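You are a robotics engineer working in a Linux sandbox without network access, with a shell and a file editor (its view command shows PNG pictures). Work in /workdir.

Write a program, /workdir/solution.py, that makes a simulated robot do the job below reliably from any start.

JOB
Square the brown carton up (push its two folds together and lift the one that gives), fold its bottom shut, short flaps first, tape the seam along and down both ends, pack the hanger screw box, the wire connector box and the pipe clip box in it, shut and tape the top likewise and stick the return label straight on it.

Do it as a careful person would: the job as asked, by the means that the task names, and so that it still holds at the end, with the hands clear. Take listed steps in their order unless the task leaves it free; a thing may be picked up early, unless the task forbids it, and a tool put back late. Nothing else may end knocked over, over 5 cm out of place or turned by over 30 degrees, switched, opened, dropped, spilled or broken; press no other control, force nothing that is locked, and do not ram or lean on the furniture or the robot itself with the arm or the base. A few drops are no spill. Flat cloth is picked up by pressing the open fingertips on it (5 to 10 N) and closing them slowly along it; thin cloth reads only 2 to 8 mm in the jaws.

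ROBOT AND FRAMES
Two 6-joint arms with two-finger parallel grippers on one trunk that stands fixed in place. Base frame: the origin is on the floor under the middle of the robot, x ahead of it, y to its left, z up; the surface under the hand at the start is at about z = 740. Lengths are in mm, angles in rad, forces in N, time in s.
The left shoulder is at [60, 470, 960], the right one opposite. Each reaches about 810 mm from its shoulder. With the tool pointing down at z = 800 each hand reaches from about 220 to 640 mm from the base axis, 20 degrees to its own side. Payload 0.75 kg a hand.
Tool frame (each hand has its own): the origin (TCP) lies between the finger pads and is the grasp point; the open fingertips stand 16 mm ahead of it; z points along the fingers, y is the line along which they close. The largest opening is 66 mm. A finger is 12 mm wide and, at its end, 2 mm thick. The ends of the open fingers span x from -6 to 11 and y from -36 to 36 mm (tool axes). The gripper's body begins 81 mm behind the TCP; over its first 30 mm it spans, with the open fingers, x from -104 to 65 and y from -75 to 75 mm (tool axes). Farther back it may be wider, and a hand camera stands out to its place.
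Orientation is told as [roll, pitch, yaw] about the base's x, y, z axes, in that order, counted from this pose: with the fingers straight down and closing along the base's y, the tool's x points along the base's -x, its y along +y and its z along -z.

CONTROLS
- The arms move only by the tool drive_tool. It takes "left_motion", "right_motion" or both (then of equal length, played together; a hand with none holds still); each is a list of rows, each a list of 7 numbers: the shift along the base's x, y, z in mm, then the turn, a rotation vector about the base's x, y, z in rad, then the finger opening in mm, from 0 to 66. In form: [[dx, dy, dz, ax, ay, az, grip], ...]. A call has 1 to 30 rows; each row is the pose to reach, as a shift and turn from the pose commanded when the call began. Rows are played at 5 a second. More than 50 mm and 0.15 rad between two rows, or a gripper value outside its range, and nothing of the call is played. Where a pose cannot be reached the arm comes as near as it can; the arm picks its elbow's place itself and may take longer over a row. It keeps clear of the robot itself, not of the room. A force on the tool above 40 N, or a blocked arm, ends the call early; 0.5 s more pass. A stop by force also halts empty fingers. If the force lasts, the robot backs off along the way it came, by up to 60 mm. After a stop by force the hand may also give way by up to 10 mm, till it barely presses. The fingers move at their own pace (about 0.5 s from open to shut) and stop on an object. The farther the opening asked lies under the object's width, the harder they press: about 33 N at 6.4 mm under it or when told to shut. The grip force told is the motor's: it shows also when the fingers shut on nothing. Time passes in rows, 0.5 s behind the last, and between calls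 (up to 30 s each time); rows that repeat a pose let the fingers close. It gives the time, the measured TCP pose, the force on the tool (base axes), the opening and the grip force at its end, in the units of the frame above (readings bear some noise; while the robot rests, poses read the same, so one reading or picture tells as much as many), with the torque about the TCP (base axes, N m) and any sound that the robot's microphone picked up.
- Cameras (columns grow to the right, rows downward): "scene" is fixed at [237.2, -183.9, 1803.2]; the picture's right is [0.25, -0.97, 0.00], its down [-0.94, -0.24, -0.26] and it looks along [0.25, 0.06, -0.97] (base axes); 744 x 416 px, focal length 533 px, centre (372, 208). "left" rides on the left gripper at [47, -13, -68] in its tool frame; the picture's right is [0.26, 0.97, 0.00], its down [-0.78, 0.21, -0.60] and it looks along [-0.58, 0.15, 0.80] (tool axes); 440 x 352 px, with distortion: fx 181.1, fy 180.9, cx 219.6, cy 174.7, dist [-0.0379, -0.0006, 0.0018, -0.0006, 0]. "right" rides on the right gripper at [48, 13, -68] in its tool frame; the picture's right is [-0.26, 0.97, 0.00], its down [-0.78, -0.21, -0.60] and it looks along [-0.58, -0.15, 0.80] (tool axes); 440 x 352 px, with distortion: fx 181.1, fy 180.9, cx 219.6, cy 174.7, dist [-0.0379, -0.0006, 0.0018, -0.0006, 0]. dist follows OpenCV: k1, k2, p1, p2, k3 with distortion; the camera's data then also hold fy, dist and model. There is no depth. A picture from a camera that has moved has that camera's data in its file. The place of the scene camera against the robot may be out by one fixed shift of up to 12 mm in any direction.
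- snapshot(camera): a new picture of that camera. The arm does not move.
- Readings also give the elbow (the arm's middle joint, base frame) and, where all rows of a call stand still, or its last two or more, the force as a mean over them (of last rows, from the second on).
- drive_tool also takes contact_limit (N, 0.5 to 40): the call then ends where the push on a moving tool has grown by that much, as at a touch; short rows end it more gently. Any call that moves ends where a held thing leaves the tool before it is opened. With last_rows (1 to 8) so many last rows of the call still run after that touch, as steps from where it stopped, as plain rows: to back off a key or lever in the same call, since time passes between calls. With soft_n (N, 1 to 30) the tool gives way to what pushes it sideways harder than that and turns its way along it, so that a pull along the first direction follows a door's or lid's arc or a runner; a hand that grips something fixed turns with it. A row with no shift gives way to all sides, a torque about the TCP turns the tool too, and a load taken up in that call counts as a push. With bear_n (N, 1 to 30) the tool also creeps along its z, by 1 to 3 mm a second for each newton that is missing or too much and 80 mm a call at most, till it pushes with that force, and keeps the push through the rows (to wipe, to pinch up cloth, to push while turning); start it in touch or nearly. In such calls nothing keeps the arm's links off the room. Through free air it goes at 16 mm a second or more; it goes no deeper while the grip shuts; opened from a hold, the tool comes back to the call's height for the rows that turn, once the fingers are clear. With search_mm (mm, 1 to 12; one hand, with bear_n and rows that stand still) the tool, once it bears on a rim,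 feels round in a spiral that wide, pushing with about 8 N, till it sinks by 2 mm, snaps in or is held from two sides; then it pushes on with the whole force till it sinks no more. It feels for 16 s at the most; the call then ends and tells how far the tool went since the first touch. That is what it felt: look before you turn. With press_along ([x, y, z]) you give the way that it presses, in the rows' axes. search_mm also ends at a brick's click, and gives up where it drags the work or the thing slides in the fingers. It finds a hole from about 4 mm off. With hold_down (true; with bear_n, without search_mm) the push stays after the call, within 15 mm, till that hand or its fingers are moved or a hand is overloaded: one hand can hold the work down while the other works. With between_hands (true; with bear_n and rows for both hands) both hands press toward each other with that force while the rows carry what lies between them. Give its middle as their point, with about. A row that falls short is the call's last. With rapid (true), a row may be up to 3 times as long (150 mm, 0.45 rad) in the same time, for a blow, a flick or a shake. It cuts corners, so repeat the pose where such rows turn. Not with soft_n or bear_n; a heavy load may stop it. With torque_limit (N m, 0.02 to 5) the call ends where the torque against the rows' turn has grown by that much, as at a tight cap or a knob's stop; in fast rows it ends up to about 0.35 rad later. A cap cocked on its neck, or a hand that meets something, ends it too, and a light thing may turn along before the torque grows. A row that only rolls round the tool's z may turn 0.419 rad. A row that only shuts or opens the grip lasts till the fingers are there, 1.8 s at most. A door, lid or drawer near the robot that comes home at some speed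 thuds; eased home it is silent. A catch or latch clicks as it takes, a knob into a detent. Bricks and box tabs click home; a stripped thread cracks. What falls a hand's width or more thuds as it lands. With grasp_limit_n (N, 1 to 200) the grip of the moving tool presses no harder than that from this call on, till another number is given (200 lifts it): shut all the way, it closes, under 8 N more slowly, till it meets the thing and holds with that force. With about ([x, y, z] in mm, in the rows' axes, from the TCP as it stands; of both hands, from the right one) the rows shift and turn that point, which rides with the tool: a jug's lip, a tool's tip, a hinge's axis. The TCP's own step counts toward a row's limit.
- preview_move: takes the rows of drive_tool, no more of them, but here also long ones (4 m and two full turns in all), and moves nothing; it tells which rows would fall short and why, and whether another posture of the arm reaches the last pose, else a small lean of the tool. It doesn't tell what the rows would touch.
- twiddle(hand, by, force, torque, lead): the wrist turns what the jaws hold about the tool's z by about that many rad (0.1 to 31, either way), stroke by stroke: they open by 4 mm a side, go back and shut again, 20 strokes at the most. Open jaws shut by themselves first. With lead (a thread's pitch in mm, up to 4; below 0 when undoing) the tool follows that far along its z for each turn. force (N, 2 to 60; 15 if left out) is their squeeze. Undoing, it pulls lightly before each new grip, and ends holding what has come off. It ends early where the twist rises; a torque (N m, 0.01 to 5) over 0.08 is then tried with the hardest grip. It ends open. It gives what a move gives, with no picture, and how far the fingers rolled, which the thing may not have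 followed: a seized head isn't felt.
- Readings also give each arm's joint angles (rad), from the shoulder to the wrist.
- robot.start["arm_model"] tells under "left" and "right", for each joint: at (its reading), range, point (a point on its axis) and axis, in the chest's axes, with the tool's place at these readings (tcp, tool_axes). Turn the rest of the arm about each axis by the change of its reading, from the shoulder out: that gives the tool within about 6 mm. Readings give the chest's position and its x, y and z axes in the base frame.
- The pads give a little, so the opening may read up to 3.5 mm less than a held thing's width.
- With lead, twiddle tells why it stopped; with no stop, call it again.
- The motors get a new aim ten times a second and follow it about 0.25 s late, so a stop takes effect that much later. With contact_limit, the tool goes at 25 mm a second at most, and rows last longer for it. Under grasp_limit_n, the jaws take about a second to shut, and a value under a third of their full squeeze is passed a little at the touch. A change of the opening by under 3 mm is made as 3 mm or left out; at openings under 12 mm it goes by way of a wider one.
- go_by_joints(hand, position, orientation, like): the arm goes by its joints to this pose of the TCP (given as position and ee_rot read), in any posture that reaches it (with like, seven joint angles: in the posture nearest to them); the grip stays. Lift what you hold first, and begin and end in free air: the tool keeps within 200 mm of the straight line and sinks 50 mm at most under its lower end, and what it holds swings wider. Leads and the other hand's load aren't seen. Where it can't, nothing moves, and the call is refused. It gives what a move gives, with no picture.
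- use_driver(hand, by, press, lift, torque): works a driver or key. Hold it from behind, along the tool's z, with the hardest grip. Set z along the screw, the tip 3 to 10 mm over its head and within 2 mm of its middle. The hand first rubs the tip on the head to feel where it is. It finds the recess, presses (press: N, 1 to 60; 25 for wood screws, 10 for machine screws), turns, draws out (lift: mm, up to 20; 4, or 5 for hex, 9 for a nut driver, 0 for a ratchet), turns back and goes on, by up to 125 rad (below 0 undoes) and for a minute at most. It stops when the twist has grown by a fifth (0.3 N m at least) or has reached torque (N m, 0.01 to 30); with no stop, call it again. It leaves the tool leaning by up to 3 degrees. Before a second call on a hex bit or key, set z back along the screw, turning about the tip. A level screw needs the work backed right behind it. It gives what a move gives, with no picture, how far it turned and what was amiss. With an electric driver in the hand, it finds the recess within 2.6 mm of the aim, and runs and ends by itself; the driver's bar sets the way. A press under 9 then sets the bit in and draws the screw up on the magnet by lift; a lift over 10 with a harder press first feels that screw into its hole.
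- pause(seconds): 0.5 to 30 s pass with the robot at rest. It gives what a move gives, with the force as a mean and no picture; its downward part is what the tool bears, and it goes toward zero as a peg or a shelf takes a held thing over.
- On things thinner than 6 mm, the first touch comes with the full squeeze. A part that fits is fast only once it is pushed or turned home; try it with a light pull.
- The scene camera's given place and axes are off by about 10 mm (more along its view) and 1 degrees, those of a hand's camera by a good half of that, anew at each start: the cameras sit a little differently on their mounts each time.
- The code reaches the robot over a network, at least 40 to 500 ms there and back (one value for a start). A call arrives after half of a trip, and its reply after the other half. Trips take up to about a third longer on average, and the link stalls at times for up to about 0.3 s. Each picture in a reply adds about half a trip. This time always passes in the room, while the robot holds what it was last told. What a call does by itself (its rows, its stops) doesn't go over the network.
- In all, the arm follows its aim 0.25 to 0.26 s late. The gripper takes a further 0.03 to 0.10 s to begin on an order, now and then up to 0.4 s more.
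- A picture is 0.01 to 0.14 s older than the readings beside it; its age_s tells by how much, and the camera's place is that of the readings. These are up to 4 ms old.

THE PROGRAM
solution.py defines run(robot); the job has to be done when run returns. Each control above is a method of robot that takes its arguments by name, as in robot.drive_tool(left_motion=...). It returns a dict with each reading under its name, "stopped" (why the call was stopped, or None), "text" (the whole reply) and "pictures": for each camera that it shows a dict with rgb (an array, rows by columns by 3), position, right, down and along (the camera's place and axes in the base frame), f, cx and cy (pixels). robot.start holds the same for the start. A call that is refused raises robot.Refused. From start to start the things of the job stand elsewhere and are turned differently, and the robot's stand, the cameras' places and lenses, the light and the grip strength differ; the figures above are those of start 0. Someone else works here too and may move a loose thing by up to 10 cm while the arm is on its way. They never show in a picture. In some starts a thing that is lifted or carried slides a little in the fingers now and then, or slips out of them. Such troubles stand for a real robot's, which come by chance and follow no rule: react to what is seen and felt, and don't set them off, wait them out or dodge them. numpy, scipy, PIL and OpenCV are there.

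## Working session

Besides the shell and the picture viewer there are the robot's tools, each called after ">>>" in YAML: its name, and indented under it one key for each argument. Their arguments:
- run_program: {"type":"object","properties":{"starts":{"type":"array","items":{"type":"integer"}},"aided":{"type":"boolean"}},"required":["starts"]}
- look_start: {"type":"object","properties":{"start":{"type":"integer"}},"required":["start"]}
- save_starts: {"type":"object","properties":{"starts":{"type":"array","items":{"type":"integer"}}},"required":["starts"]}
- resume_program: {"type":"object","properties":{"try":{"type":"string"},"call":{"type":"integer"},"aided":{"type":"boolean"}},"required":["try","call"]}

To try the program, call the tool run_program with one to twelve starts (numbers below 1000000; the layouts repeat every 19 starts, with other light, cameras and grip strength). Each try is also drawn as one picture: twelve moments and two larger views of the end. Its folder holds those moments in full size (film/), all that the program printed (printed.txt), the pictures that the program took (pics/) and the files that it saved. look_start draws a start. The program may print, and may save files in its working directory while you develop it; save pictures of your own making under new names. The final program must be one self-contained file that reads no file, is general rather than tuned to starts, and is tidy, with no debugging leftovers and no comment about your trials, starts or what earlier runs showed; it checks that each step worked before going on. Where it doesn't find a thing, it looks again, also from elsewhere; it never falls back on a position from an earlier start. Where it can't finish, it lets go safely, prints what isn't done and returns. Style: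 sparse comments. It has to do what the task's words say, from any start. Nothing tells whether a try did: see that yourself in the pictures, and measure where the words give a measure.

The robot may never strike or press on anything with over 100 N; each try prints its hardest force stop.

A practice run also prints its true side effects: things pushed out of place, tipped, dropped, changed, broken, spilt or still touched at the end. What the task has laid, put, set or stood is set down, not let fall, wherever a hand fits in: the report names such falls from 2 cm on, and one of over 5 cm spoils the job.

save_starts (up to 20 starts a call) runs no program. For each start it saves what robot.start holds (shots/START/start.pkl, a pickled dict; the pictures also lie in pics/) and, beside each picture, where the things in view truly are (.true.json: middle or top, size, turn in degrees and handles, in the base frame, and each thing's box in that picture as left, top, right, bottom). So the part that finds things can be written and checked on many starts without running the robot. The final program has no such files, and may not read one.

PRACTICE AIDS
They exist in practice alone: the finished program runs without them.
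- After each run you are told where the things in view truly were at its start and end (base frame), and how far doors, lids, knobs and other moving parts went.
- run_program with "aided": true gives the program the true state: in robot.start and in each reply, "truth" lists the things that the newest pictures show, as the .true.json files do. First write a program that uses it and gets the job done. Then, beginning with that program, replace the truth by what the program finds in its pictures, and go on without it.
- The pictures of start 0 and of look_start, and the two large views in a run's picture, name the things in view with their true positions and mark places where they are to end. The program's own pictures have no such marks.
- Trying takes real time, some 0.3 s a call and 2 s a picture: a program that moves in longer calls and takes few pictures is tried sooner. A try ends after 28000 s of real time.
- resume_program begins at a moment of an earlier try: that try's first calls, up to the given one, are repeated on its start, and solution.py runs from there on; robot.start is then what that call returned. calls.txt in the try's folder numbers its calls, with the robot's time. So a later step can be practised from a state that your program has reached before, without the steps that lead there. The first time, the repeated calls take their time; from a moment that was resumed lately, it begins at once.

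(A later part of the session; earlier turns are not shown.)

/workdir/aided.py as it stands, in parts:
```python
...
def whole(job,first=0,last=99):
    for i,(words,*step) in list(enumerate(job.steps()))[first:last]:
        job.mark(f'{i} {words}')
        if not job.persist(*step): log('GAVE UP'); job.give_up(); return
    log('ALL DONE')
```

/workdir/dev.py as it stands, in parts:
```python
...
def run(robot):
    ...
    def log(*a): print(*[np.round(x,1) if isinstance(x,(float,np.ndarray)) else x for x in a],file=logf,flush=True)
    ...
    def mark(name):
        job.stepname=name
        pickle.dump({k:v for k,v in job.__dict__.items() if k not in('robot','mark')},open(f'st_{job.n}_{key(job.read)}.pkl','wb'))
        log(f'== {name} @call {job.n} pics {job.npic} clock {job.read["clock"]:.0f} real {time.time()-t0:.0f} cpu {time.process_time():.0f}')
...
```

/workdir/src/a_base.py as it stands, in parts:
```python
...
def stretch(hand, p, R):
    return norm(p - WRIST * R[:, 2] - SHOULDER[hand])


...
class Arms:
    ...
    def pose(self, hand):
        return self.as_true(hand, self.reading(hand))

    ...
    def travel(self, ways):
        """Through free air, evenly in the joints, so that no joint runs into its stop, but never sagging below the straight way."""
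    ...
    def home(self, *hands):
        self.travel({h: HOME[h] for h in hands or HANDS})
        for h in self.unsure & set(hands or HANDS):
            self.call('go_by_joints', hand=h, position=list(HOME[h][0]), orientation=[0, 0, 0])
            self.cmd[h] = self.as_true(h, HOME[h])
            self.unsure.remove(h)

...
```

```bash
cd /workdir; sed -n 135,185p runs/120_start22/log.txt | cut -c1-200; grep -n "force on the tool" runs/120_start22/calls.txt | head -3; sed -n 144,148p runs/120_start22/calls.txt | cut -c1-400
```

```text
     118 102 [-62.5  -8.3 132.1]
#135 R(376,-371,991) lag(-4,-1,1) F(1,0,-6) g66
#136 R(266,-568,1093) lag(-6,-1,-4) F(1,0,-4) g66
  lying (378,-280,744) 97 ang 94 [93.7] err (3,2,1)
base {'left': 240, 'right': 120}
#139 L(356,-95,866) lag(-4,-13,15) F(-6,9,5) g60 R(398,-447,876) lag(3,-4,3) F(2,-1,3) g60
#140 L(357,-99,837) lag(1,-5,11) F(-6,8,6) g60 R(394,-442,846) lag(3,-0,0) F(-5,2,5) g60
#141 L(357,-105,844) lag(2,-5,13) F(-5,8,6) g60 R(397,-442,846) lag(2,-0,2) F(-4,3,5) g60
#142 L(360,-125,847) lag(2,-4,10) F(-7,12,6) g60 R(395,-423,841) lag(3,1,6) F(4,-3,-4) g60
#143 L(372,-139,847) lag(-11,10,11) F(-10,24,10) g59 R(395,-418,840) lag(2,-4,7) F(8,-14,-8) g60 bear10
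#144 L(373,-140,846) lag(-11,10,11) F(-9,20,9) g59 R(395,-419,841) lag(3,-4,7) F(8,-14,-9) g60 bear10
span 247.7 [array([117.2,  10.9,  -0.4]), array([-130.3,    1.1,   -6.3])]
#145 L(378,-141,847) lag(-16,6,25) F(-4,13,-4) g59 R(397,-418,865) lag(-4,5,7) F(7,-16,-7) g60 bear10
#146 L(386,-141,867) lag(-14,115,101) F(-4,8,0) g60 R(396,-404,957) lag(-9,98,14) F(-6,3,2) g60 bear10 !!stopped in row 8 (left hand): the force on the tool passed its limit a
#147 L(401,-134,901) lag(-29,109,68) F(-5,8,1) g60 R(396,-410,964) lag(-7,104,6) F(-6,3,3) g60 bear10 !!stopped in row 8 (left hand): the force on the tool passed its limit a
#148 L(381,-108,973) lag(-9,83,-5) F(-6,8,2) g60 R(382,-229,968) lag(7,-77,2) F(7,1,-6) g60 bear10
Trouble: the carton slipped from the hands.

#149 L(380,-88,1001) lag(-1,5,9) F(8,-10,-5) g60 R(381,-252,1008) lag(2,-2,2) F(1,0,-6) g60
#150 L(293,467,1100) lag(3,12,-13) F(7,-1,5) g60 R(260,-568,1097) lag(-2,1,-10) F(6,-2,5) g60
  lying (367,-274,744) 81 ang 93 [93.8] err (3,3,0)
base {'left': 240, 'right': 120}
#154 L(392,-92,865) lag(-3,-11,14) F(-9,9,6) g60 R(341,-442,876) lag(6,-4,3) F(1,-1,3) g60
#155 L(393,-96,835) lag(1,-4,12) F(-9,10,7) g60 R(340,-435,846) lag(3,-1,1) F(-4,0,5) g60
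#156 L(393,-100,841) lag(3,-4,17) F(-6,7,3) g60 R(342,-437,845) lag(3,-1,2) F(-3,1,4) g60
#157 L(393,-101,843) lag(4,-3,22) F(-4,3,0) g60 R(343,-436,845) lag(3,-1,4) F(-2,-1,-2) g60
#158 L(391,-120,852) lag(3,-3,12) F(-10,12,6) g60 R(347,-418,843) lag(2,1,6) F(4,-2,-8) g60
#159 L(411,-132,852) lag(-17,8,12) F(-12,22,9) g60 R(354,-407,845) lag(-5,-11,5) F(2,-14,-10) g60 bear10
#160 L(415,-132,852) lag(-21,8,12) F(-12,23,8) g60 R(354,-406,845) lag(-6,-12,4) F(1,-13,-8) g60 bear10
span 248.8 [array([126.2,  26.1,   5.5]), array([-121.8,    7.9,   -2.1])]
#161 L(423,-130,852) lag(-33,1,20) F(8,4,-8) g60 R(356,-402,869) lag(-9,-5,4) F(1,-15,-8) g60 bear10
#162 L(424,-131,851) lag(-38,106,118) F(2,-4,-0) g60 R(355,-397,898) lag(8,94,74) F(-4,2,3) g60 bear10 !!stopped in row 4 (left hand): the force on the tool passed its limit a
#163 L(426,-21,958) lag(-40,-3,12) F(2,16,-7) g59 R(380,-301,964) lag(-16,-1,7) F(-2,-18,-2) g60 bear10
#164 L(430,78,901) lag(-16,1,-7) F(-6,15,5) g60 R(434,-205,886) lag(-20,5,7) F(-7,-14,4) g59 bear10
#165 L(428,83,880) lag(-15,0,-11) F(-6,14,7) g60 R(434,-199,868) lag(-20,3,1) F(-4,-12,10) g60 bear8
  standing (410,-52,875) 92 moved (15,8) err (5,3,1) l0/-0 r0/0 f0 b0/0 [90.4]
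#167 L(426,78,880) lag(-23,-3,-11) F(5,11,2) g60 R(414,-204,862) lag(-21,-1,6) F(8,-9,-2) g60 bear8
  standing (391,-57,875) 88 moved (-19,-5) err (-5,3,1) l0/-0 r0/0 f0 b0/0 [90.5]
#169 L(422,78,877) lag(-19,-3,-9) F(5,8,-2) g60 R(412,-204,863) lag(-19,-1,6) F(8,-6,-2) g60 bear3
#170 L(418,110,872) lag(5,18,-4) F(8,-5,-8) g60 R(417,-238,861) lag(-5,-16,7) F(4,1,-2) g60
#171 L(417,130,1028) lag(-1,-0,1) F(-0,0,-6) g60 R(416,-258,1014) lag(-2,-0,8) F(1,1,-6) g60
#172 L(295,470,1102) lag(1,8,-11) F(7,-1,4) g60 R(262,-570,1093) lag(-4,3,-7) F(6,-2,4) g60
  standing (396,-62,875) 92 moved (5,-5) err ? l0 r0 f0 b0 []
ALL DONE
== end @call 175 pics 34 clock 349 real 440 cpu 32
144 281.0 s drive_tool
145 282.9 s drive_tool
146 285.1 s drive_tool
147 287.3 s drive_tool
148 293.5 s drive_tool
```

```bash
cd /workdir; sed -n 150,240p runs/120_start27/log.txt | cut -c1-200
```

```text
  lying (371,-305,744) 92 ang 5 [2.0] err (-3,0,-0)
flat [180, 404, 696, 696]
#156 L(361,-153,776) lag(2,-4,11) F(1,-1,5) g0 R(380,-627,779) lag(-4,6,-3) F(0,-1,3) g66
#157 L(364,-152,762) lag(3,-6,10) F(-5,10,5) g0 R(380,-627,767) lag(1,-2,3) F(1,0,4) g66
#158 L(363,-157,766) lag(4,-4,10) F(-8,11,5) g0 R(380,-626,766) lag(3,-3,4) F(-6,6,3) g66
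  lying (371,-306,744) 91 ang 4 [2.0] err (-3,-0,-1)
#160 L(363,-159,750) lag(3,-2,27) F(-9,12,12) g0 bear6
#161 L(364,-160,749) lag(2,-1,0) F(-8,12,13) g0 bear6
#162 R(378,-626,758) lag(4,-3,11) F(-8,5,9) g66 bear3
#163 R(378,-626,758) lag(4,-3,-0) F(-7,4,7) g66 bear3
#164 R(376,-584,758) lag(4,15,5) F(7,-14,-2) g66 bear1
#165 R(376,-583,758) lag(5,13,-0) F(6,-15,-1) g66 bear10
#166 R(376,-581,774) lag(5,-1,4) F(6,-14,-8) g66 bear10
#167 R(377,-580,795) lag(4,-2,3) F(7,-13,-6) g66 bear10
#168 R(376,-577,815) lag(4,-3,3) F(8,-15,-5) g66 bear10
#169 R(372,-551,853) lag(3,-6,3) F(8,-10,-3) g66 bear7
#170 R(374,-520,885) lag(1,-3,-0) F(7,-11,2) g66 bear7
#171 R(375,-483,909) lag(-1,-2,0) F(6,-13,13) g66 bear7
#172 R(376,-435,925) lag(-2,-9,-1) F(6,-4,9) g66 bear7
#173 R(376,-398,928) lag(-3,-2,1) F(3,-8,12) g66 bear7
#174 L(382,-147,755) lag(-17,-5,34) F(8,-5,-3) g0 {'left hand out of reach, approached as far as the arm can': 'row 3 (row 3: joint 6 at its end (1 is at the shoulder); short by 5.0 mm and 0.035 rad)'
#175 R(373,-382,926) lag(-2,-18,-4) F(-0,1,16) g66
     [-71.1   0.5 167. ] [144.8  15.9   1.5]
#176 R(373,-362,910) lag(-2,-16,-0) F(1,0,9) g66
     [-51.    0.4 151.3] [143.8  12.    1.3]
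#177 R(370,-349,905) lag(1,6,9) F(-7,-12,1) g66
     [-37.8  -2.2 145.4] [144.2  11.8   0.8]
#178 R(377,-348,895) lag(-7,5,19) F(1,-11,6) g66 bear8
#179 L(375,-140,753) lag(-1,94,110) F(8,-6,-12) g0 {'left hand out of reach, approached as far as the arm can': 'row 1 (row 1: joint 6 at its end (1 is at the shoulder); short by 13.0 mm and 0.0 rad)'
#180 L(374,-124,752) lag(-20,523,322) F(-4,9,5) g0 !!stopped in row 4 (left hand): the force on the tool passed its limit a
Trouble: an arm was stopped on its way.

#181 L(368,-116,1001) lag(1,8,23) F(2,-3,-6) g0 R(374,-341,1019) lag(-0,-1,6) F(1,1,-6) g66
#182 L(292,458,1101) lag(0,13,-16) F(6,0,4) g0 R(266,-570,1093) lag(-9,-4,1) F(5,-2,3) g66
  lying (365,-284,744) 89 ang 88 [88.8] err (-5,4,0)
base {'left': 285, 'right': 120}
#186 L(365,-107,869) lag(-0,-4,5) F(-5,7,4) g60 R(364,-462,877) lag(-10,13,-8) F(2,-2,3) g60
#187 L(365,-113,836) lag(2,-4,11) F(-5,8,6) g60 R(361,-456,848) lag(2,-1,-0) F(-4,2,6) g60
#188 L(369,-118,845) lag(1,-4,13) F(-6,7,6) g60 R(363,-457,845) lag(3,-2,1) F(-5,4,6) g60
#189 L(369,-138,847) lag(1,-4,11) F(-7,9,6) g60 R(364,-440,843) lag(1,1,4) F(4,-3,-3) g60
#190 L(385,-152,846) lag(-15,10,12) F(-10,21,8) g59 R(370,-429,841) lag(-4,-10,5) F(6,-14,-10) g60 bear10
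#191 L(385,-152,846) lag(-16,10,12) F(-9,20,7) g59 R(370,-429,842) lag(-4,-10,5) F(6,-14,-8) g60 bear10
span 245.5 [array([119.7,  18.3,  -0.8]), array([-125.5,    6.9,   -5.4])]
#192 L(389,-153,847) lag(-22,6,25) F(7,2,-9) g60 R(373,-429,867) lag(-9,2,5) F(6,-16,-7) g60 bear10
#193 L(389,-154,847) lag(-29,120,123) F(0,-0,0) g60 R(372,-423,910) lag(-14,109,58) F(-6,2,4) g60 bear10 !!stopped in row 5 (left hand): the force on the tool passed its limit a
#194 L(395,-151,901) lag(-36,118,68) F(-4,7,-1) g60 R(372,-422,960) lag(-15,107,9) F(-6,2,2) g60 bear10 !!stopped in row 9 (left hand): the force on the tool passed its limit a
#195 L(362,-81,977) lag(-3,47,-8) F(-8,13,4) g60 R(369,-273,971) lag(-13,-42,-2) F(2,-5,-0) g60 bear10
Trouble: the carton slipped from the hands.

#196 L(360,-64,999) lag(2,8,11) F(8,-8,-6) g60 R(363,-290,1003) lag(7,-8,6) F(-1,1,-7) g60
#197 L(290,464,1097) lag(2,4,-3) F(6,-1,3) g60 R(257,-561,1090) lag(13,-22,11) F(7,-2,6) g60
  lying (334,-243,744) 94 ang 88 [88.8] err ?
base {'left': 240, 'right': 120}
#201 L(321,-68,869) lag(-4,-3,4) F(-3,5,4) g60 R(349,-422,876) lag(-11,13,-6) F(1,-1,4) g60
#202 L(320,-73,839) lag(1,-4,8) F(-3,5,6) g60 R(344,-415,846) lag(3,-1,1) F(-5,2,5) g60
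#203 L(322,-77,844) lag(1,-4,11) F(-4,5,5) g60 R(348,-416,845) lag(3,-0,2) F(-4,2,4) g60
#204 L(323,-96,846) lag(1,-4,9) F(-4,8,6) g60 R(348,-398,844) lag(1,1,4) F(4,-2,-3) g60
#205 L(332,-111,843) lag(-8,10,12) F(-7,20,7) g59 R(352,-389,842) lag(-3,-7,6) F(7,-13,-10) g60 bear10
#206 L(333,-111,843) lag(-8,10,13) F(-7,19,8) g59 R(352,-389,842) lag(-3,-7,6) F(7,-14,-9) g60 bear10
span 247.1 [array([119.3,   8.9,  -4.3]), array([-127.8,    7. ,   -4.9])]
#207 L(339,-111,842) lag(-15,5,30) F(3,5,-11) g59 R(355,-388,867) lag(-9,3,5) F(7,-17,-8) g60 bear10
#208 L(361,-17,956) lag(-22,4,14) F(2,12,-5) g59 R(363,-296,965) lag(-13,4,3) F(5,-16,-6) g60 bear10
#209 L(398,77,901) lag(-16,2,-8) F(-11,19,12) g60 R(392,-202,892) lag(-12,2,3) F(-11,-16,9) g61 bear10
#210 L(391,80,871) lag(-9,2,-6) F(-7,12,11) g61 R(387,-199,867) lag(-5,1,-0) F(-8,-10,12) g61 bear8
  standing (365,-60,875) 90 moved (0,0) err (12,4,-3) l0/0 r0/-0 f0 b0/0 [87.7]
Trouble: the carton is not where it stood.

#212 L(385,93,997) lag(8,13,14) F(4,-3,-6) g60 R(383,-214,1001) lag(8,-10,5) F(4,2,-6) g60
#213 L(284,458,1088) lag(9,11,5) F(7,-1,2) g60 R(259,-560,1087) lag(11,-24,14) F(7,-2,4) g60
  standing (365,-60,875) 90 moved (0,0) err ? l0 r0 f0 b0 []
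Trouble: the carton is not where it stood.

#217 L(284,471,1087) lag(0,-1,-1) F(-6,-1,-5) g60 R(258,-562,1086) lag(0,-0,0) F(-5,3,-5) g60
#218 L(289,470,1089) lag(1,-0,1) F(1,1,-2) g60 R(259,-570,1088) lag(1,-0,2) F(-3,2,-4) g60
  standing (365,-60,875) 90 moved (0,0) err ? l0 r0 f0 b0 []
Trouble: the carton is not where it stood.

#222 L(287,470,1088) lag(1,-0,0) F(2,-1,3) g60 R(260,-562,1088) lag(0,-1,1) F(-1,2,-2) g60
#223 L(289,470,1088) lag(1,-0,3) F(7,-0,5) g60 R(258,-570,1088) lag(2,-1,3) F(-3,1,-2) g60
  standing (365,-60,875) 90 moved (0,0) err ? l0 r0 f0 b0 []
Trouble: the carton is not where it stood.

GAVE UP
#227 L(285,470,1087) lag(1,-0,0) F(-4,-2,-2) g60 R(260,-563,1088) lag(0,-1,0) F(0,0,2) g60
#228 L(290,471,1087) lag(0,-1,3) F(4,1,1) g60 R(258,-569,1088) lag(2,-1,3) F(-2,0,-2) g60
== end @call 230 pics 49 clock 411 real 509 cpu 46
```

```bash
cd /workdir; sed -n 1,150p src/b_world.py; sed -n 186,205p runs/120_start26/log.txt | cut -c1-200
```

```text
# ---------------------------------------------------------------- the things

LENGTH, WIDTH, WALL, FLAP, CARD = 240., 170., 94., 85., 4.
ON_FLAPS, ON_BOTTOM = TABLE + 135, TABLE + 53
BOXES = {'hanger screw box': (105, 55, 40), 'wire connector box': (85, 52, 40), 'pipe clip box': (80, 50, 36)}
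FEEDER, LABEL, GUN = (145, 118, 75), (114, 76), (330, 125, 65)
FLAPS = ('left', 'right', 'front', 'back')
FAR_LIMIT, ROBOT_FRONT = 690., 200.
LABEL_HEIGHT, LABEL_PLACE, DROOP, TOP_FACE = TABLE + 75, -41., 31, 54.
# Balls (x, y, z, radius) that wrap the open hand, in its tool frame.
HAND_BALLS = np.array([(0, s * y, z, r) for s in (1, -1) for y, z, r in ((36, 12, 5), (42, -12, 12), (48, -50, 22), (55, -97, 22))]
                      + [(45, 0, -85, 22), (-80, 0, -102, 26), (0, 0, -140, 35), (0, 0, -200, 40)], float)


class Thing:
    """Something on the table: e points along it, f across it."""

    def __init__(self, c, az, size=None):
        self.c, self.az, self.size = vec(*c), az, size
        c, s = math.cos(math.radians(az)), math.sin(math.radians(az))
        self.axes = np.array([[c, s, 0], [s, -c, 0], [0, 0, 1]])
        self.e, self.f = self.axes[:2]

    def at(self, e=0., f=0., z=0.):
        return self.c + e * self.e + f * self.f + z * Z

    def local(self, p):
        return (p - self.c) @ self.axes.T

    def outline(self):
        return np.array([self.at(i * self.size[0] / 2, j * self.size[1] / 2) for i in np.linspace(-1, 1, 9)
                         for j in np.linspace(-1, 1, 5)])

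    def distance(self, p):
        d = self.local(p)
        over = np.stack([abs(d[..., 0]) - self.size[0] / 2, abs(d[..., 1]) - self.size[1] / 2,
                         p[..., 2] - TABLE - self.size[2]], -1)
        return np.linalg.norm(np.maximum(over, 0), axis=-1)


TOP = Thing((0, 0, TABLE), 0, (4000, 4000, 0))
PLATFORM = Thing((0, 0, TABLE), 0, (2 * ROBOT_FRONT, 1400, 95))


def gun_parts(gun):
    """Handle, frame and roll."""
    return [Thing(gun.at(e, f), gun.az, size) for e, f, size in ((-93, 17, (135, 32, 48)), (45, 18, (220, 95, 60)), (30, -6, (100, 112, 60)))]


def hand_gap(p, R, things):
    balls = p + HAND_BALLS[:, :3] @ R.T
    return min([(t.distance(balls) - HAND_BALLS[:, 3]).min() for t in things], default=99)


def flap_point(k, flap, radius, angle, along=0., off=5.):
    """On the outer face of an upper flap of the standing carton; angle 90 is shut."""
    out, half, hinge, side = {'left': (k.e, LENGTH / 2 + 1, 47, k.f), 'right': (-k.e, LENGTH / 2 + 1, 47, k.f),
                              'front': (-k.f, WIDTH / 2 + 1, 51.5, k.e), 'back': (k.f, WIDTH / 2 + 1, 51.5, k.e)}[flap]
    return (k.c + half * out + hinge * Z + along * side + radius * (cos(angle) * Z - sin(angle) * out)
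            + off * (cos(angle) * out + sin(angle) * Z))


# What each stage needs round the carton: rectangles (e0, e1, f0, f1) that must be free above a height,
# places (e, f, z) that each wrist must reach, the ends of its middle line, and their good and least distance
# from the table's edge.
FOOT = (-130, 130, -90, 90, 0)
STAGES = {
    'square': dict(free=[(-290, 134, -138, 138, 0), (0, 198, -138, 138, 50), (0, 270, -20, 20, 0),
                         (170, 250, -105, 65, 50), (-430, 0, -40, 40, 0)],
                   left=[(290, 0, 895), (370, 0, 830)], right=[(-70, 0, 1060), (-190, 0, 1110), (-450, 0, 900)],
                   ends=(-300, 150), margin=(42, 17), wish=None),
    'bottom': dict(free=[FOOT, (-290, 290, -30, 30, 45)],
                   left=[(218, 83, 1150), (221, -115, 1170), (150, 0, 1110)],
                   right=[(-91, -87, 1180), (-87, 46, 1150), (-497, -164, 930), (-340, 0, 875)],
                   ends=(-120, 120), margin=(108, 42), wish=(395, -60, 90)),
    'top': dict(free=[FOOT, (-400, 340, -45, 35, 45)],
                left=[(210, 100, 1040), (221, -115, 1090), (24, 0, 975), (0, -24, 1020), (90, 0, 1160)],
                right=[(-91, -87, 1100), (-87, 46, 1070), (-497, -164, 850), (-340, 0, 815)],
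                ends=(-120, 120), margin=(105, 42), wish=(395, 0, 90)),
}


def zone_gaps(centres, az, zones, points):
    """Least distance of points (x, y, top) from the zones, for each carton place."""
    d = points[None, :, :2] - centres[:, None, :2]
    e, f = d @ heading(az)[:2], d @ heading(az - 90)[:2]
    gaps = [np.where(points[:, 2] > TABLE + z, np.maximum(np.maximum(e0 - e, e - e1), np.maximum(f0 - f, f - f1)), 99).min(1)
            for e0, e1, f0, f1, z in zones]
    return np.min(gaps, 0)


def outlines(things):
    return np.array([level(p, TABLE + t.size[2]) for t in things for p in t.outline()])


def place_costs(need, things, edges, now, centres, az, lane=None):
    """How awkward each place of the carton is for a stage; with a lane to keep free, it is slid there."""
    (edge, left_edge), points = edges, outlines(things)
    wish = need['wish'] or (*now.c[:2], 90)
    cost = (.0005 if lane else .004) * np.sum((centres[:, :2] - wish[:2]) ** 2, 1) + (.05 if lane else .3) * (az - wish[2]) ** 2
    gap = zone_gaps(centres, az, need['free'], points)
    if lane:
        gap = np.minimum(gap, zone_gaps(centres, az, [FOOT], outlines([lane])) + 15)
        for t in .3, .6:
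            gap = np.minimum(gap, zone_gaps(now.c + t * (centres - now.c), now.az + t * (az - now.az), [FOOT], points) + 10)
    cost += .25 * np.maximum(0, 40 - gap) ** 2 + 12 * np.maximum(0, 15 - gap) ** 2
    for h in HANDS:
        for e, f, z in need[h]:
            wrist = centres + e * heading(az) + f * heading(az - 90) + z * Z
            cost += np.maximum(0, np.linalg.norm(wrist - SHOULDER[h], axis=1) - 565) ** 2
            cost += (z < 920) * np.maximum(0, ROBOT_FRONT + 100 + f / 2 - wrist[:, 0]) ** 2
    near, far = sorted(end * cos(az) for end in need['ends'])
    for margin, weight in zip(need['margin'], (.6, 12)):
        cost += weight * np.maximum(0, edge + margin - near - centres[:, 0]) ** 2
    cost += np.maximum(0, ROBOT_FRONT + 150 - near / (2 if need['wish'] else 1) - centres[:, 0]) ** 2
    cost += np.maximum(0, centres[:, 0] + 150 + far - FAR_LIMIT) ** 2
    return cost + .5 * np.maximum(0, centres[:, 1] + (135 if lane else 265) - left_edge) ** 2


def plan_place(need, things, edges, now, lane=None, turns=None):
    """The least cost and its place."""
    centres = np.array([(x, y, 0.) for x in np.arange(330, 560, 5) for y in np.arange(-380, 300 if lane else 120, 10)])
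    if turns is None:
        turns = range(70, 111, 10) if lane else range(80, 111, 5) if need['wish'] else range(75, 126, 5)
    costs = np.array([place_costs(need, things, edges, now, centres, az, lane) for az in turns])
    i, j = np.unravel_index(costs.argmin(), costs.shape)
    return costs[i, j], Thing(centres[j], turns[i])


def label_grip(label, skew, roll, back=0):
    return tip_at(label.at(-40) - back * heading(label.az + skew), aim(label.az + skew, 72, roll))


def plan_label(label, things, edges, now):
    """Which hand takes the label, how, and where the carton must stand to let it."""
    plans = []
    for hand, skew, roll in itertools.product(HANDS, (0, 15, -15, 30, -30), (90, -90)):
        s, other = SIDE[hand], HANDS[hand == 'left']
        poses = [label_grip(label, skew, roll, back) for back in (0, 45)]
        if all(reaches(hand, *pose) for pose in poses):
            p, R = poses[1]
            lane = Thing(p - 105 * R[:, 2] - 20 * R[:, 0], label.az + skew, (200, 170, 100))
            need = {'free': [FOOT, (-330, 330, -45, 35, 45)], 'ends': (-120, 120), 'margin': (92, 42), 'wish': (*now.c[:2], now.az),
                    hand: [(s * (39 + 205 * cos(skew)), LABEL_PLACE - s * 205 * sin(skew), 940), (s * 350, 0, 880)],
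                    other: [(-s * 110, LABEL_PLACE, 1005), (-s * 350, 0, 880)]}
            cost, place = plan_place(need, things, edges, now, lane)
            plans.append((cost + .15 * skew ** 2 + max(0, stretch(hand, *poses[0]) - 565) ** 2, hand, skew, roll, place))
    if not plans:
        raise Failed('the label is out of reach')
    return min(plans, key=lambda plan: plan[0])
#185 R(325,-373,912) lag(4,2,1) F(1,0,-6) g66 bear1
     118 102 [-57.7 -10.3 153.4]
#186 R(330,-398,1013) lag(-6,1,0) F(1,0,-5) g66
#187 R(267,-570,1094) lag(-7,0,-8) F(2,0,-5) g66
  lying (327,-350,744) 91 ang 93 [93.7] err (-5,1,-0)
base {'left': 285, 'right': 120}
#190 L(326,-163,863) lag(-20,-15,2) F(-6,10,6) g60 R(328,-518,877) lag(8,-17,2) F(0,-2,3) g60
#191 L(324,-170,834) lag(1,-5,13) F(-5,9,6) g60 R(327,-512,847) lag(3,-3,-1) F(-3,4,5) g60
#192 L(326,-175,845) lag(0,-5,15) F(-6,10,5) g60 R(329,-514,845) lag(1,-3,1) F(-2,3,5) g60
#193 L(327,-195,849) lag(0,-4,11) F(-7,13,6) g60 R(328,-497,842) lag(3,-0,4) F(3,-4,-4) g60
#194 L(344,-208,849) lag(-18,9,11) F(-8,25,8) g60 R(326,-488,842) lag(4,-9,5) F(5,-15,-9) g60 bear10
#195 L(346,-208,848) lag(-19,9,12) F(-9,26,8) g60 R(327,-488,842) lag(4,-9,5) F(4,-15,-8) g60 bear10
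span 249.1 [array([120.3,  20.6,   1.6]), array([-127.8,   -0.9,   -5. ])]
#196 L(352,-208,849) lag(-26,4,23) F(4,5,-8) g60 R(328,-488,867) lag(0,3,6) F(4,-18,-6) g60 bear10
#197 L(353,-209,851) lag(-21,147,118) F(-2,3,3) g60 R(326,-484,903) lag(9,142,70) F(-4,2,4) g59 bear10 !!stopped in row 4 (left hand): the force on the tool passed its limit a
#198 L(354,-209,858) lag(-23,147,111) F(0,-0,0) g60 R(328,-479,931) lag(8,138,42) F(-2,1,3) g59 bear10 !!stopped in row 6 (left hand): the force on the tool passed its limit a
#199 L(353,-210,865) lag(-23,147,104) F(-2,5,2) g60 R(329,-476,947) lag(7,135,25) F(-3,0,4) g59 bear10 !!stopped in row 6 (left hand): the force on the tool passed its limit a
#200 L(387,81,906) lag(-23,-3,-14) F(-6,16,4) g60 R(377,-200,890) lag(-1,2,3) F(-6,-13,9) g60 bear10
#201 L(387,80,886) lag(-20,-0,-22) F(-5,14,10) g59 R(377,-201,864) lag(-9,0,-1) F(-2,-9,9) g60 bear8
  standing (346,-51,875) 83 moved (-4,9) err (-6,3,-0) l0/-0 r0/-0 f0 b0/0 [101.5]
```

View /workdir/runs/120_start26/film.png

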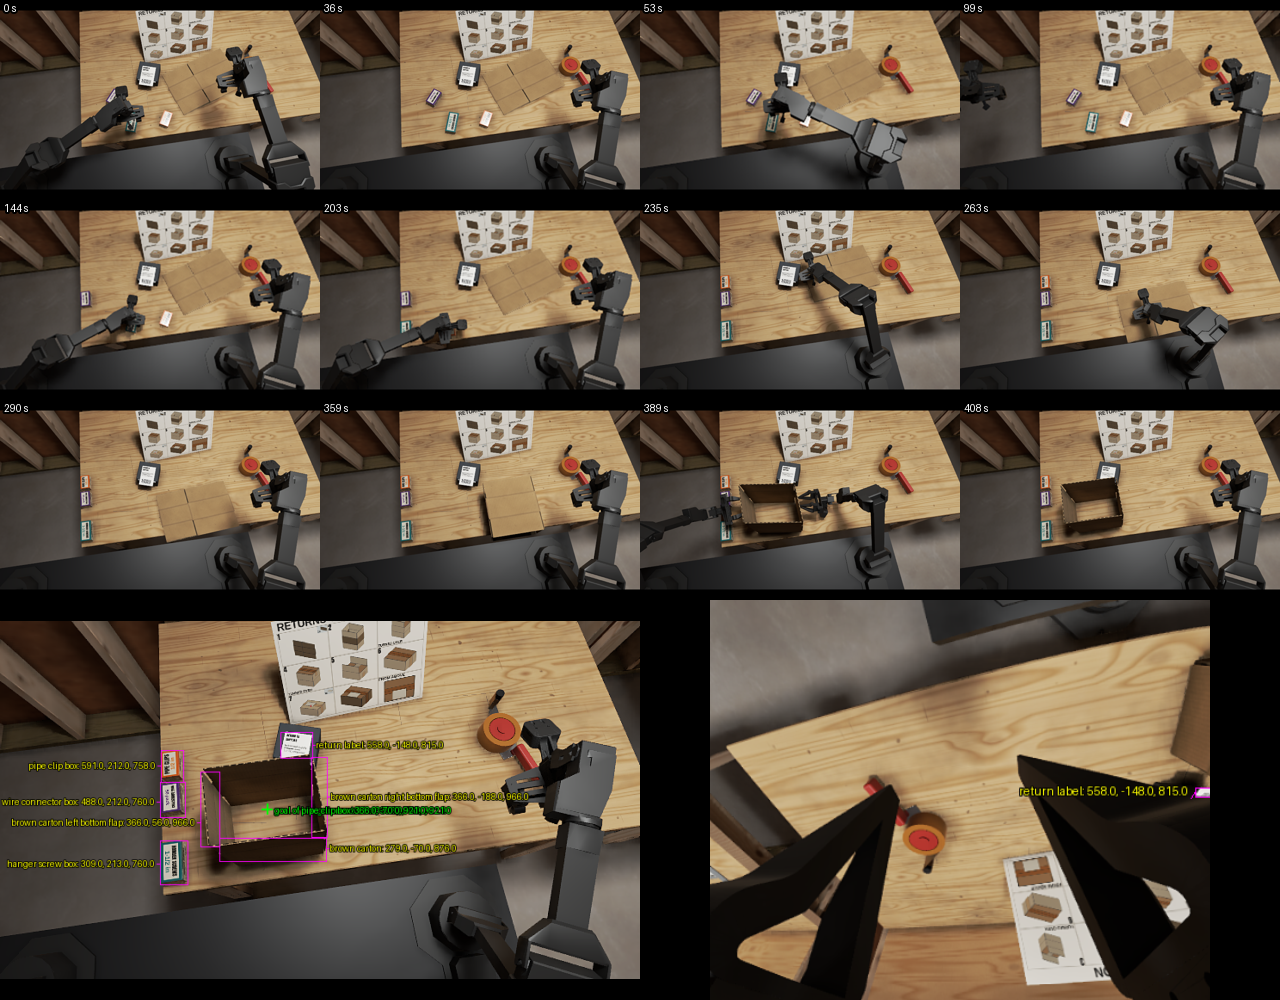

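```bash
cd /workdir; cat > cfg.py <<'EOF'
exec(open('/workdir/aided.py').read())
def main(s):
    orig=s.play
    def play(paths,**o):
        n=max(map(len,paths.values()))
        if 'between_hands' in o and n>10:
            for i in range(1,n):
                ok=orig({h:p[i-1:i+1] for h,p in paths.items()},**o)
                log('    q',np.round(s.read['left_joint angles'],2).tolist(),'stretch %.0f'%stretch('left',*s.pose('left')),s.read['left_ft_torque'],s.stopped or '')
                if not ok: log(s.read['text']); raise SystemExit
            raise SystemExit
        return orig(paths,**o)
    s.__dict__['play']=play
    whole(s,1,2)
EOF
sed -i "s/if k not in('robot','mark')/if k not in('robot','mark','play')/" dev.py; grep -c "'play'" dev.py
```

```text
1
```

>>> resume_program:
  try: "120_start26"
  call: 112
  aided: true

```text
start 26: the program ran to its end; ended at 403 s after 97 calls; force stops 1, the hardest at 40 N; side effects: rt carton right is still touched; rt carton left is still touched; picture: runs/121_start26/film.png
truly, at the start (base frame, mm): brown carton middle [490.0, -387.0, 742.0], turned -72.0 degrees; hanger screw box middle [321.0, -33.0, 760.0], turned 163.0 degrees; brown carton inside top [448.0, -401.0, 828.0], turned -72.0 degrees; wire connector box middle [477.0, 54.0, 760.0], turned 143.0 degrees; pipe clip box middle [315.0, -216.0, 758.0], turned 151.0 degrees; return label middle [558.0, -148.0, 815.0], turned -107.0 degrees; brown carton left bottom flap middle [394.0, -382.0, 749.0], turned to 0.0 degrees (shut 90.0, open 0.0); brown carton front bottom flap middle [401.0, -416.0, 742.0], turned to 0.0 degrees (shut 90.0, open 0.0); brown carton back bottom flap middle [455.0, -578.0, 752.0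], turned to 0.0 degrees (shut 90.0, open 0.0); label feeder middle [583.0, -156.0, 777.0], turned -107.0 degrees; brown carton left wall middle [479.0, -353.0, 749.0], turned to 2.0 degrees (shut 90.0, open 0.0); brown carton back wall middle [544.0, -548.0, 752.0], turned to 178.0 degrees (shut 90.0, open 0.0); brown carton left top flap middle [564.0, -325.0, 749.0], turned to 0.0 degrees (shut 90.0, open 0.0); brown carton front top flap middle [579.0, -357.0, 742.0], turned to 0.0 degrees (shut 90.0, open 0.0); brown carton back top flap middle [633.0, -518.0, 752.0], turned to 0.0 degrees (shut 90.0, open 0.0)
truly, at the end (base frame, mm): brown carton middle [347.0, -346.0, 777.0], turned -91.0 degrees; hanger screw box middle [309.0, 213.0, 760.0], turned -180.0 degrees; wire connector box middle [488.0, 212.0, 760.0], turned -179.0 degrees; pipe clip box middle [591.0, 212.0, 758.0], turned 1.0 degrees; return label middle [558.0, -148.0, 815.0], turned -107.0 degrees; brown carton right wall middle [346.0, -468.0, 899.0], turned to 68.8 degrees (shut 90.0, open 0.0); brown carton left wall middle [348.0, -235.0, 828.0], turned to 68.8 degrees (shut 90.0, open 0.0); brown carton right bottom flap middle [256.0, -467.0, 899.0], turned to 0.0 degrees (shut 90.0, open 0.0); brown carton left top flap middle [438.0, -236.0, 828.0], turned to -0.0 degrees (shut 90.0, open 0.0); brown carton left bottom flap middle [258.0, -234.0, 829.0], turned to -0.0 degrees (shut 90.0, open 0.0); brown carton right top flap middle [435.0, -468.0, 899.0], turned to 0.0 degrees (shut 90.0, open 0.0); brown carton back wall middle [347.0, -356.0, 950.0], turned to 111.2 degrees (shut 90.0, open 0.0); brown carton back bottom flap middle [253.0, -355.0, 950.0], turned to 0.0 degrees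 (shut 90.0, open 0.0); brown carton back top flap middle [441.0, -357.0, 951.0], turned to -0.3 degrees (shut 90.0, open 0.0); brown carton front bottom flap middle [253.0, -345.0, 777.0], turned to 0.1 degrees (shut 90.0, open 0.0); label feeder middle [583.0, -156.0, 777.0], turned -107.0 degrees
truly, parts that move: brown carton left bottom flap turns from 90 (shut) to 0 (open) degrees: 0 at the start, 0 to 0 on the way, -0 at the end; brown carton front bottom flap turns from 90 (shut) to 0 (open) degrees: 0 at the start, 0 to 0.1 on the way, 0.1 at the end; brown carton back bottom flap turns from 90 (shut) to 0 (open) degrees: 0 at the start, 0 to 0 on the way, 0 at the end; brown carton left wall turns from 90 (shut) to 0 (open) degrees: 2 at the start, 2 to 135 on the way, 68.8 at the end; brown carton back wall turns from 90 (shut) to 0 (open) degrees: 178 at the start, 45 to 178 on the way, 111.2 at the end; brown carton left top flap turns from 90 (shut) to 0 (open) degrees: 0 at the start, 0 to 0 on the way, -0 at the end; brown carton front top flap turns from 90 (shut) to 0 (open) degrees: 0 at the start, 0 to 0.1 on the way, 0.1 at the end; brown carton back top flap turns from 90 (shut) to 0 (open) degrees: 0 at the start, -0.4 to 0 on the way, -0.3 at the end
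```

```bash
cd /workdir; tail -48 runs/121_start26/log.txt | cut -c1-330
```

```text
#191 R(330,-343,883) lag(-1,3,-1) F(-2,-4,17) g66 bear10
     133.3 134 [-17.2  -4.9 124.2]
#192 R(330,-343,883) lag(-1,3,-0) F(-3,-4,15) g66 bear12
#194 R(327,-361,897) lag(3,2,15) F(1,0,-6) g66 bear3
     134 118 [-34.6 -10.1 138.4]
#195 R(330,-383,913) lag(3,1,2) F(1,0,-6) g66 bear1
     118 102 [-57.1  -9.6 153.6]
#196 R(335,-407,1011) lag(-5,1,2) F(2,0,-4) g66
#197 R(264,-571,1093) lag(-4,1,-7) F(2,-1,-5) g66
  lying (333,-359,744) 94 ang 93 [93.5] err (-5,2,0)
base {'left': 285, 'right': 120}
#200 L(318,-176,863) lag(-18,-10,2) F(-5,11,6) g60 R(348,-529,874) lag(4,-14,5) F(2,-1,3) g60
#201 L(320,-179,834) lag(-0,-4,13) F(-5,10,7) g60 R(345,-522,845) lag(1,-1,2) F(-4,3,5) g60
#202 L(319,-183,842) lag(2,-5,17) F(-5,8,4) g60 R(344,-522,844) lag(0,-1,6) F(2,-2,-2) g60
#203 L(321,-203,848) lag(1,-5,11) F(-6,12,6) g60 R(341,-502,842) lag(3,-1,7) F(5,-4,-9) g60
#204 L(335,-216,848) lag(-13,8,12) F(-8,25,9) g59 R(340,-497,843) lag(3,-6,6) F(7,-15,-9) g60 bear10
#205 L(336,-216,848) lag(-14,9,12) F(-8,27,7) g59 R(339,-497,844) lag(4,-6,6) F(7,-15,-8) g60 bear10
span 249.1 [array([120.3,  13.2,   0.9]), array([-128.3,   -2.7,   -3.4])]
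#206 L(341,-217,848) lag(-18,4,24) F(1,7,-7) g60 R(339,-498,868) lag(2,5,4) F(6,-20,-6) g60 bear10
#207 L(342,-217,849) lag(-19,4,39) F(10,-15,-19) g60 R(339,-496,885) lag(3,4,4) F(4,-16,-6) g60 bear10
    q [1.09, 1.18, 0.0, 0.95, 2.35, 0.57, -1.22] stretch 564 [-0.65, 0.02, -0.32] 
#208 L(341,-217,848) lag(-18,4,56) F(12,-19,-24) g60 R(339,-493,901) lag(3,0,4) F(5,-16,-6) g60 bear10
    q [1.09, 1.17, 0.0, 0.95, 2.32, 0.56, -1.18] stretch 564 [-0.66, 0.06, -0.33] 
#209 L(341,-217,849) lag(-18,4,72) F(-0,1,1) g60 R(339,-491,912) lag(3,-2,9) F(-4,2,4) g59 bear10 !!stopped in row 1 (left hand): the force on the tool passed its limit a
    q [1.09, 1.17, 0.0, 0.96, 2.3, 0.54, -1.15] stretch 563 [0.22, -0.08, 0.09] stopped in row 1 (left hand): the force on the tool passed its limit at 40 N (the readings are from after the stop); the commanded pose is now the measured one
clock: 403.1
left_position: [332.1, -219.0, 836.8]
left_ee_rot: [-1.412, -0.271, 0.039]
left_ft_force: [-0.3, 0.8, 1.0]
left_ft_torque: [0.22, -0.08, 0.09]
left_opening: 59.6
left_gripper_force: 0.1
left_joint angles: [1.091, 1.166, 0.0, 0.955, 2.302, 0.541, -1.147]
left_elbow: [198.2, 205.0, 1024.0]
right_position: [352.3, -499.2, 917.5]
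right_ee_rot: [1.604, 0.515, -0.048]
right_ft_force: [-3.6, 2.3, 3.6]
right_ft_torque: [0.33, -0.02, 0.02]
right_opening: 59.4
right_gripper_force: 0.0
right_joint angles: [-0.686, 0.595, 0.0, 2.049, 1.023, 1.88, -0.635]
right_elbow: [227.8, -608.1, 1175.0]
left joints allow a turn about the tool's z of: [1.92, -4.189]
right joints allow a turn about the tool's z of: [3.665, -2.269]
chest position: [-0.1, -0.1, 960.0]
chest axes: [[1.0, 0.0, 0.0], [0.0, 1.0, 0.0], [0.0, 0.0, 1.0]]
stops so far: 1, the hardest at 40 N
stopped in row 1 (left hand): the force on the tool passed its limit at 40 N (the readings are from after the stop); the commanded pose is now the measured one
```

```bash
cd /workdir; grep -B14 -A8 "bear8" runs/121_start26/log.txt | head -34 | cut -c1-200; echo; grep "L(" runs/121_start26/log.txt | head -12| cut -c1-200; echo; sed -n 72,90p runs/120_start25/log.txt | cut -c1-200
```

```text
#175 R(356,-598,791) lag(7,-2,5) F(5,-13,-6) g66 bear10
#176 R(356,-595,811) lag(7,-2,4) F(6,-14,-6) g66 bear10
#177 R(350,-571,851) lag(4,-2,3) F(6,-12,-1) g66 bear7
#178 R(349,-539,885) lag(2,-0,0) F(6,-11,3) g66 bear7
#179 R(347,-499,910) lag(0,-2,-0) F(5,-10,11) g66 bear7
#180 R(344,-451,924) lag(-2,-8,-1) F(7,-6,7) g66 bear7
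#181 R(341,-414,925) lag(-3,-2,1) F(5,-7,11) g65 bear7
#182 L(331,-164,775) lag(-11,-2,12) F(6,-9,-6) g0
#183 R(337,-404,923) lag(1,-14,-1) F(-1,-2,10) g66
     [-78.7  -4.  164.3] [140.9  12.5  23.9]
#184 R(335,-378,913) lag(1,-14,0) F(0,0,7) g66
     [-52.3  -3.9 154.1] [141.1  12.1  23.9]
#185 R(330,-352,910) lag(2,-6,4) F(-4,-3,4) g66
     [-26.9  -6.  150.9] [141.1  11.1  24.3]
#186 R(332,-346,904) lag(1,-13,11) F(1,-1,9) g66 bear8
#187 L(314,-73,891) lag(4,8,-6) F(5,-11,-7) g0
#188 L(293,456,1113) lag(12,17,-14) F(6,0,2) g0
#190 R(330,-343,883) lag(-1,2,3) F(0,-1,10) g66 bear13
     132.7 133.3 [-17.1  -5.2 124.4]
#191 R(330,-343,883) lag(-1,3,-1) F(-2,-4,17) g66 bear10
     133.3 134 [-17.2  -4.9 124.2]
#192 R(330,-343,883) lag(-1,3,-0) F(-3,-4,15) g66 bear12
#194 R(327,-361,897) lag(3,2,15) F(1,0,-6) g66 bear3

#164 L(314,-170,787) lag(-6,-10,-4) F(-0,-0,4) g0 R(364,-641,779) lag(7,-12,6) F(1,-1,3) g66
#165 L(314,-167,761) lag(7,-4,-1) F(-7,11,7) g0 R(365,-640,767) lag(2,-1,2) F(1,-1,4) g66
#166 L(320,-172,767) lag(5,-3,-1) F(-8,12,6) g0 R(365,-640,766) lag(3,-2,4) F(-5,5,3) g66
#168 L(320,-174,749) lag(4,-0,17) F(-7,12,12) g0 bear6
#169 L(321,-175,749) lag(3,1,0) F(-6,14,11) g0 bear6
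#182 L(331,-164,775) lag(-11,-2,12) F(6,-9,-6) g0
#187 L(314,-73,891) lag(4,8,-6) F(5,-11,-7) g0
#188 L(293,456,1113) lag(12,17,-14) F(6,0,2) g0
#200 L(318,-176,863) lag(-18,-10,2) F(-5,11,6) g60 R(348,-529,874) lag(4,-14,5) F(2,-1,3) g60
#201 L(320,-179,834) lag(-0,-4,13) F(-5,10,7) g60 R(345,-522,845) lag(1,-1,2) F(-4,3,5) g60
#202 L(319,-183,842) lag(2,-5,17) F(-5,8,4) g60 R(344,-522,844) lag(0,-1,6) F(2,-2,-2) g60
#203 L(321,-203,848) lag(1,-5,11) F(-6,12,6) g60 R(341,-502,842) lag(3,-1,7) F(5,-4,-9) g60

#77 L(248,-110,801) lag(0,-6,-2) F(-6,16,2) g66
#78 L(247,-109,802) lag(-1,-6,-2) F(-5,16,1) g66
#79 L(247,-112,781) lag(0,-3,-8) F(2,-4,4) g66 cont18
#80 L(247,-109,773) lag(-1,-4,-7) F(2,-5,4) g66
#81 L(246,-109,773) lag(-1,-4,-7) F(1,-2,5) g54
#82 L(242,-100,816) lag(2,-13,30) F(0,-3,-11) g54
#83 L(244,-94,841) lag(346,288,81) F(3,-5,-1) g54 !!stopped in row 4 (left hand): the force on the tool passed its limit a
Trouble: an arm was stopped on its way.

#84 L(234,-79,843) lag(-1,11,128) F(-2,5,-2) g54 !!stopped in row 4 (left hand): the force on the tool passed its limit a
#85 R(262,-569,1090) lag(-0,-0,0) F(0,-0,1) g56
#86 R(261,-571,1090) lag(-1,1,0) F(3,-2,2) g56
#88 L(566,212,913) lag(-6,-1,11) F(7,-2,-5) g54
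#89 L(597,189,797) lag(4,6,-2) F(3,-0,1) g54
#90 L(598,194,784) lag(5,5,2) F(-23,12,-2) g54
#91 L(599,193,778) lag(4,6,-4) F(-9,4,1) g54
#92 L(600,192,777) lag(2,7,-3) F(8,-5,1) g66
#93 L(597,195,817) lag(6,3,17) F(1,-1,-6) g66
#94 L(567,213,884) lag(-1,4,9) F(20,-10,-1) g66
```

```bash
cd /workdir; cat > cfg.py <<'EOF'
exec(open('/workdir/aided.py').read())
def main(s):
    s.home()
    s.jaws['left']=60
    for x,y in (341,-217),(341,-180):
        R=aim(274,76,285)
        s.travel({'left':[(vec(x,y+80,1000),R),(vec(x,y,900),R)]})
        s.go({'left':(vec(x,y,860),R)})
        for i in range(1,7):
            ok=s.go({'left':(vec(x,y,860+18*i),aim(274,min(90,76+5*i),285))})
            log('    q',np.round(s.read['left_joint angles'],2).tolist(),'stretch %.0f'%stretch('left',*s.pose('left')),s.read['left_ft_torque'],s.stopped or '')
            if not ok: break
EOF
```

```text
(no output)
```

>>> run_program:
  starts: [26]

```text
start 26: the program ran to its end; ended at 26 s after 17 calls; force stops 0; side effects: none; picture: runs/122_start26/film.png
truly, at the start (base frame, mm): brown carton middle [490.0, -387.0, 742.0], turned -72.0 degrees; hanger screw box middle [321.0, -33.0, 760.0], turned 163.0 degrees; brown carton inside top [448.0, -401.0, 828.0], turned -72.0 degrees; wire connector box middle [477.0, 54.0, 760.0], turned 143.0 degrees; pipe clip box middle [315.0, -216.0, 758.0], turned 151.0 degrees; return label middle [558.0, -148.0, 815.0], turned -107.0 degrees; brown carton left bottom flap middle [394.0, -382.0, 749.0], turned to 0.0 degrees (shut 90.0, open 0.0); brown carton front bottom flap middle [401.0, -416.0, 742.0], turned to 0.0 degrees (shut 90.0, open 0.0); brown carton back bottom flap middle [455.0, -578.0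, 752.0], turned to 0.0 degrees (shut 90.0, open 0.0); label feeder middle [583.0, -156.0, 777.0], turned -107.0 degrees; brown carton left wall middle [479.0, -353.0, 749.0], turned to 2.0 degrees (shut 90.0, open 0.0); brown carton back wall middle [544.0, -548.0, 752.0], turned to 178.0 degrees (shut 90.0, open 0.0); brown carton left top flap middle [564.0, -325.0, 749.0], turned to 0.0 degrees (shut 90.0, open 0.0); brown carton front top flap middle [579.0, -357.0, 742.0], turned to 0.0 degrees (shut 90.0, open 0.0); brown carton back top flap middle [633.0, -518.0, 752.0], turned to 0.0 degrees (shut 90.0, open 0.0)
truly, at the end (base frame, mm): brown carton middle [490.0, -387.0, 742.0], turned -72.0 degrees; hanger screw box middle [321.0, -33.0, 760.0], turned 163.0 degrees; brown carton inside top [448.0, -401.0, 828.0], turned -72.0 degrees; wire connector box middle [477.0, 54.0, 760.0], turned 143.0 degrees; pipe clip box middle [315.0, -216.0, 758.0], turned 151.0 degrees; return label middle [558.0, -148.0, 815.0], turned -107.0 degrees; label feeder middle [583.0, -156.0, 777.0], turned -107.0 degrees; brown carton left bottom flap middle [394.0, -382.0, 749.0], turned to 0.0 degrees (shut 90.0, open 0.0); brown carton left wall middle [479.0, -353.0, 749.0], turned to 2.0 degrees (shut 90.0, open 0.0); brown carton front bottom flap middle [401.0, -416.0, 742.0], turned to 0.0 degrees (shut 90.0, open 0.0); brown carton left top flap middle [564.0, -325.0, 749.0], turned to 0.0 degrees (shut 90.0, open 0.0); brown carton front top flap middle [579.0, -357.0, 742.0], turned to 0.0 degrees (shut 90.0, open 0.0); brown carton back bottom flap middle [455.0, -578.0, 752.0], turned to 0.0 degrees (shut 90.0, open 0.0); brown carton back wall middle [544.0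, -548.0, 752.0], turned to 178.0 degrees (shut 90.0, open 0.0)
truly, parts that move: brown carton left bottom flap turns from 90 (shut) to 0 (open) degrees: 0 at the start, 0 to 0 on the way, 0 at the end; brown carton front bottom flap turns from 90 (shut) to 0 (open) degrees: 0 at the start, 0 to 0 on the way, 0 at the end; brown carton back bottom flap turns from 90 (shut) to 0 (open) degrees: 0 at the start, 0 to 0 on the way, 0 at the end; brown carton left wall turns from 90 (shut) to 0 (open) degrees: 2 at the start, 2 to 2 on the way, 2 at the end; brown carton back wall turns from 90 (shut) to 0 (open) degrees: 178 at the start, 178 to 178 on the way, 178 at the end; brown carton left top flap turns from 90 (shut) to 0 (open) degrees: 0 at the start, 0 to 0 on the way, 0 at the end; brown carton front top flap turns from 90 (shut) to 0 (open) degrees: 0 at the start, 0 to 0 on the way, 0 at the end; brown carton back top flap turns from 90 (shut) to 0 (open) degrees: 0 at the start, 0 to 0 on the way, 0 at the end
```

```bash
cd /workdir; cat runs/122_start26/log.txt | cut -c1-200
```

```text
#1 L(290,472,1101) lag(-0,-2,-11) F(6,-1,4) g66 R(263,-571,1090) lag(-3,1,0) F(6,-3,2) g66
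#2 L(341,-217,901) lag(-0,0,-1) F(-6,13,4) g60
#3 L(341,-216,861) lag(-0,-1,-1) F(-3,6,5) g60
#4 L(341,-217,872) lag(0,0,6) F(3,-8,-1) g60
    q [1.07, 1.09, 0.0, 0.97, 2.17, 0.52, -1.0] stretch 561 [0.24, -0.09, 0.11] 
#5 L(340,-217,885) lag(1,0,11) F(5,-12,-5) g60
    q [1.07, 1.09, 0.0, 0.98, 2.29, 0.58, -1.1] stretch 559 [0.25, -0.05, 0.1] 
#6 L(340,-216,893) lag(1,-1,21) F(10,-19,-9) g60
    q [1.07, 1.09, 0.0, 1.0, 2.37, 0.63, -1.16] stretch 558 [0.26, -0.05, 0.11] 
#7 L(340,-217,913) lag(1,-0,19) F(7,-16,-8) g60
    q [1.07, 1.05, 0.0, 1.01, 2.36, 0.62, -1.14] stretch 557 [-0.26, 0.07, -0.13] 
#8 L(340,-216,932) lag(0,-0,18) F(7,-16,-8) g60
    q [1.07, 1.01, 0.0, 1.02, 2.33, 0.6, -1.11] stretch 555 [-0.25, 0.07, -0.15] 
#9 L(341,-217,949) lag(0,0,19) F(8,-16,-8) g60
    q [1.07, 0.98, 0.0, 1.02, 2.3, 0.58, -1.07] stretch 556 [-0.17, 0.06, -0.15] 
#10 L(339,-178,900) lag(2,-2,0) F(-5,11,3) g60
#11 L(341,-177,861) lag(0,-3,-1) F(-6,10,5) g60
#12 L(340,-179,875) lag(1,-1,3) F(2,-4,-0) g60
    q [1.04, 0.97, 0.0, 1.23, 2.3, 0.62, -1.17] stretch 527 [0.24, -0.07, 0.05] 
#13 L(339,-178,887) lag(2,-2,9) F(5,-9,-2) g60
    q [1.04, 0.97, 0.0, 1.24, 2.39, 0.7, -1.25] stretch 524 [0.26, -0.08, 0.09] 
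#14 L(340,-178,898) lag(1,-2,16) F(6,-12,-7) g60
    q [1.04, 0.97, 0.0, 1.25, 2.44, 0.74, -1.28] stretch 524 [0.28, -0.05, 0.09] 
#15 L(340,-180,914) lag(1,-0,18) F(5,-10,-7) g60
    q [1.04, 0.94, 0.0, 1.25, 2.42, 0.73, -1.25] stretch 524 [-0.27, 0.02, -0.11] 
#16 L(340,-180,932) lag(1,0,18) F(6,-12,-8) g60
    q [1.04, 0.9, 0.0, 1.25, 2.4, 0.7, -1.21] stretch 524 [-0.26, 0.05, -0.09] 
#17 L(340,-181,944) lag(1,1,24) F(1,-1,-8) g60
    q [1.04, 0.88, 0.0, 1.25, 2.36, 0.68, -1.16] stretch 524 [-0.2, 0.03, -0.09] 
== end @call 17 pics 0 clock 26 real 21 cpu 1
```

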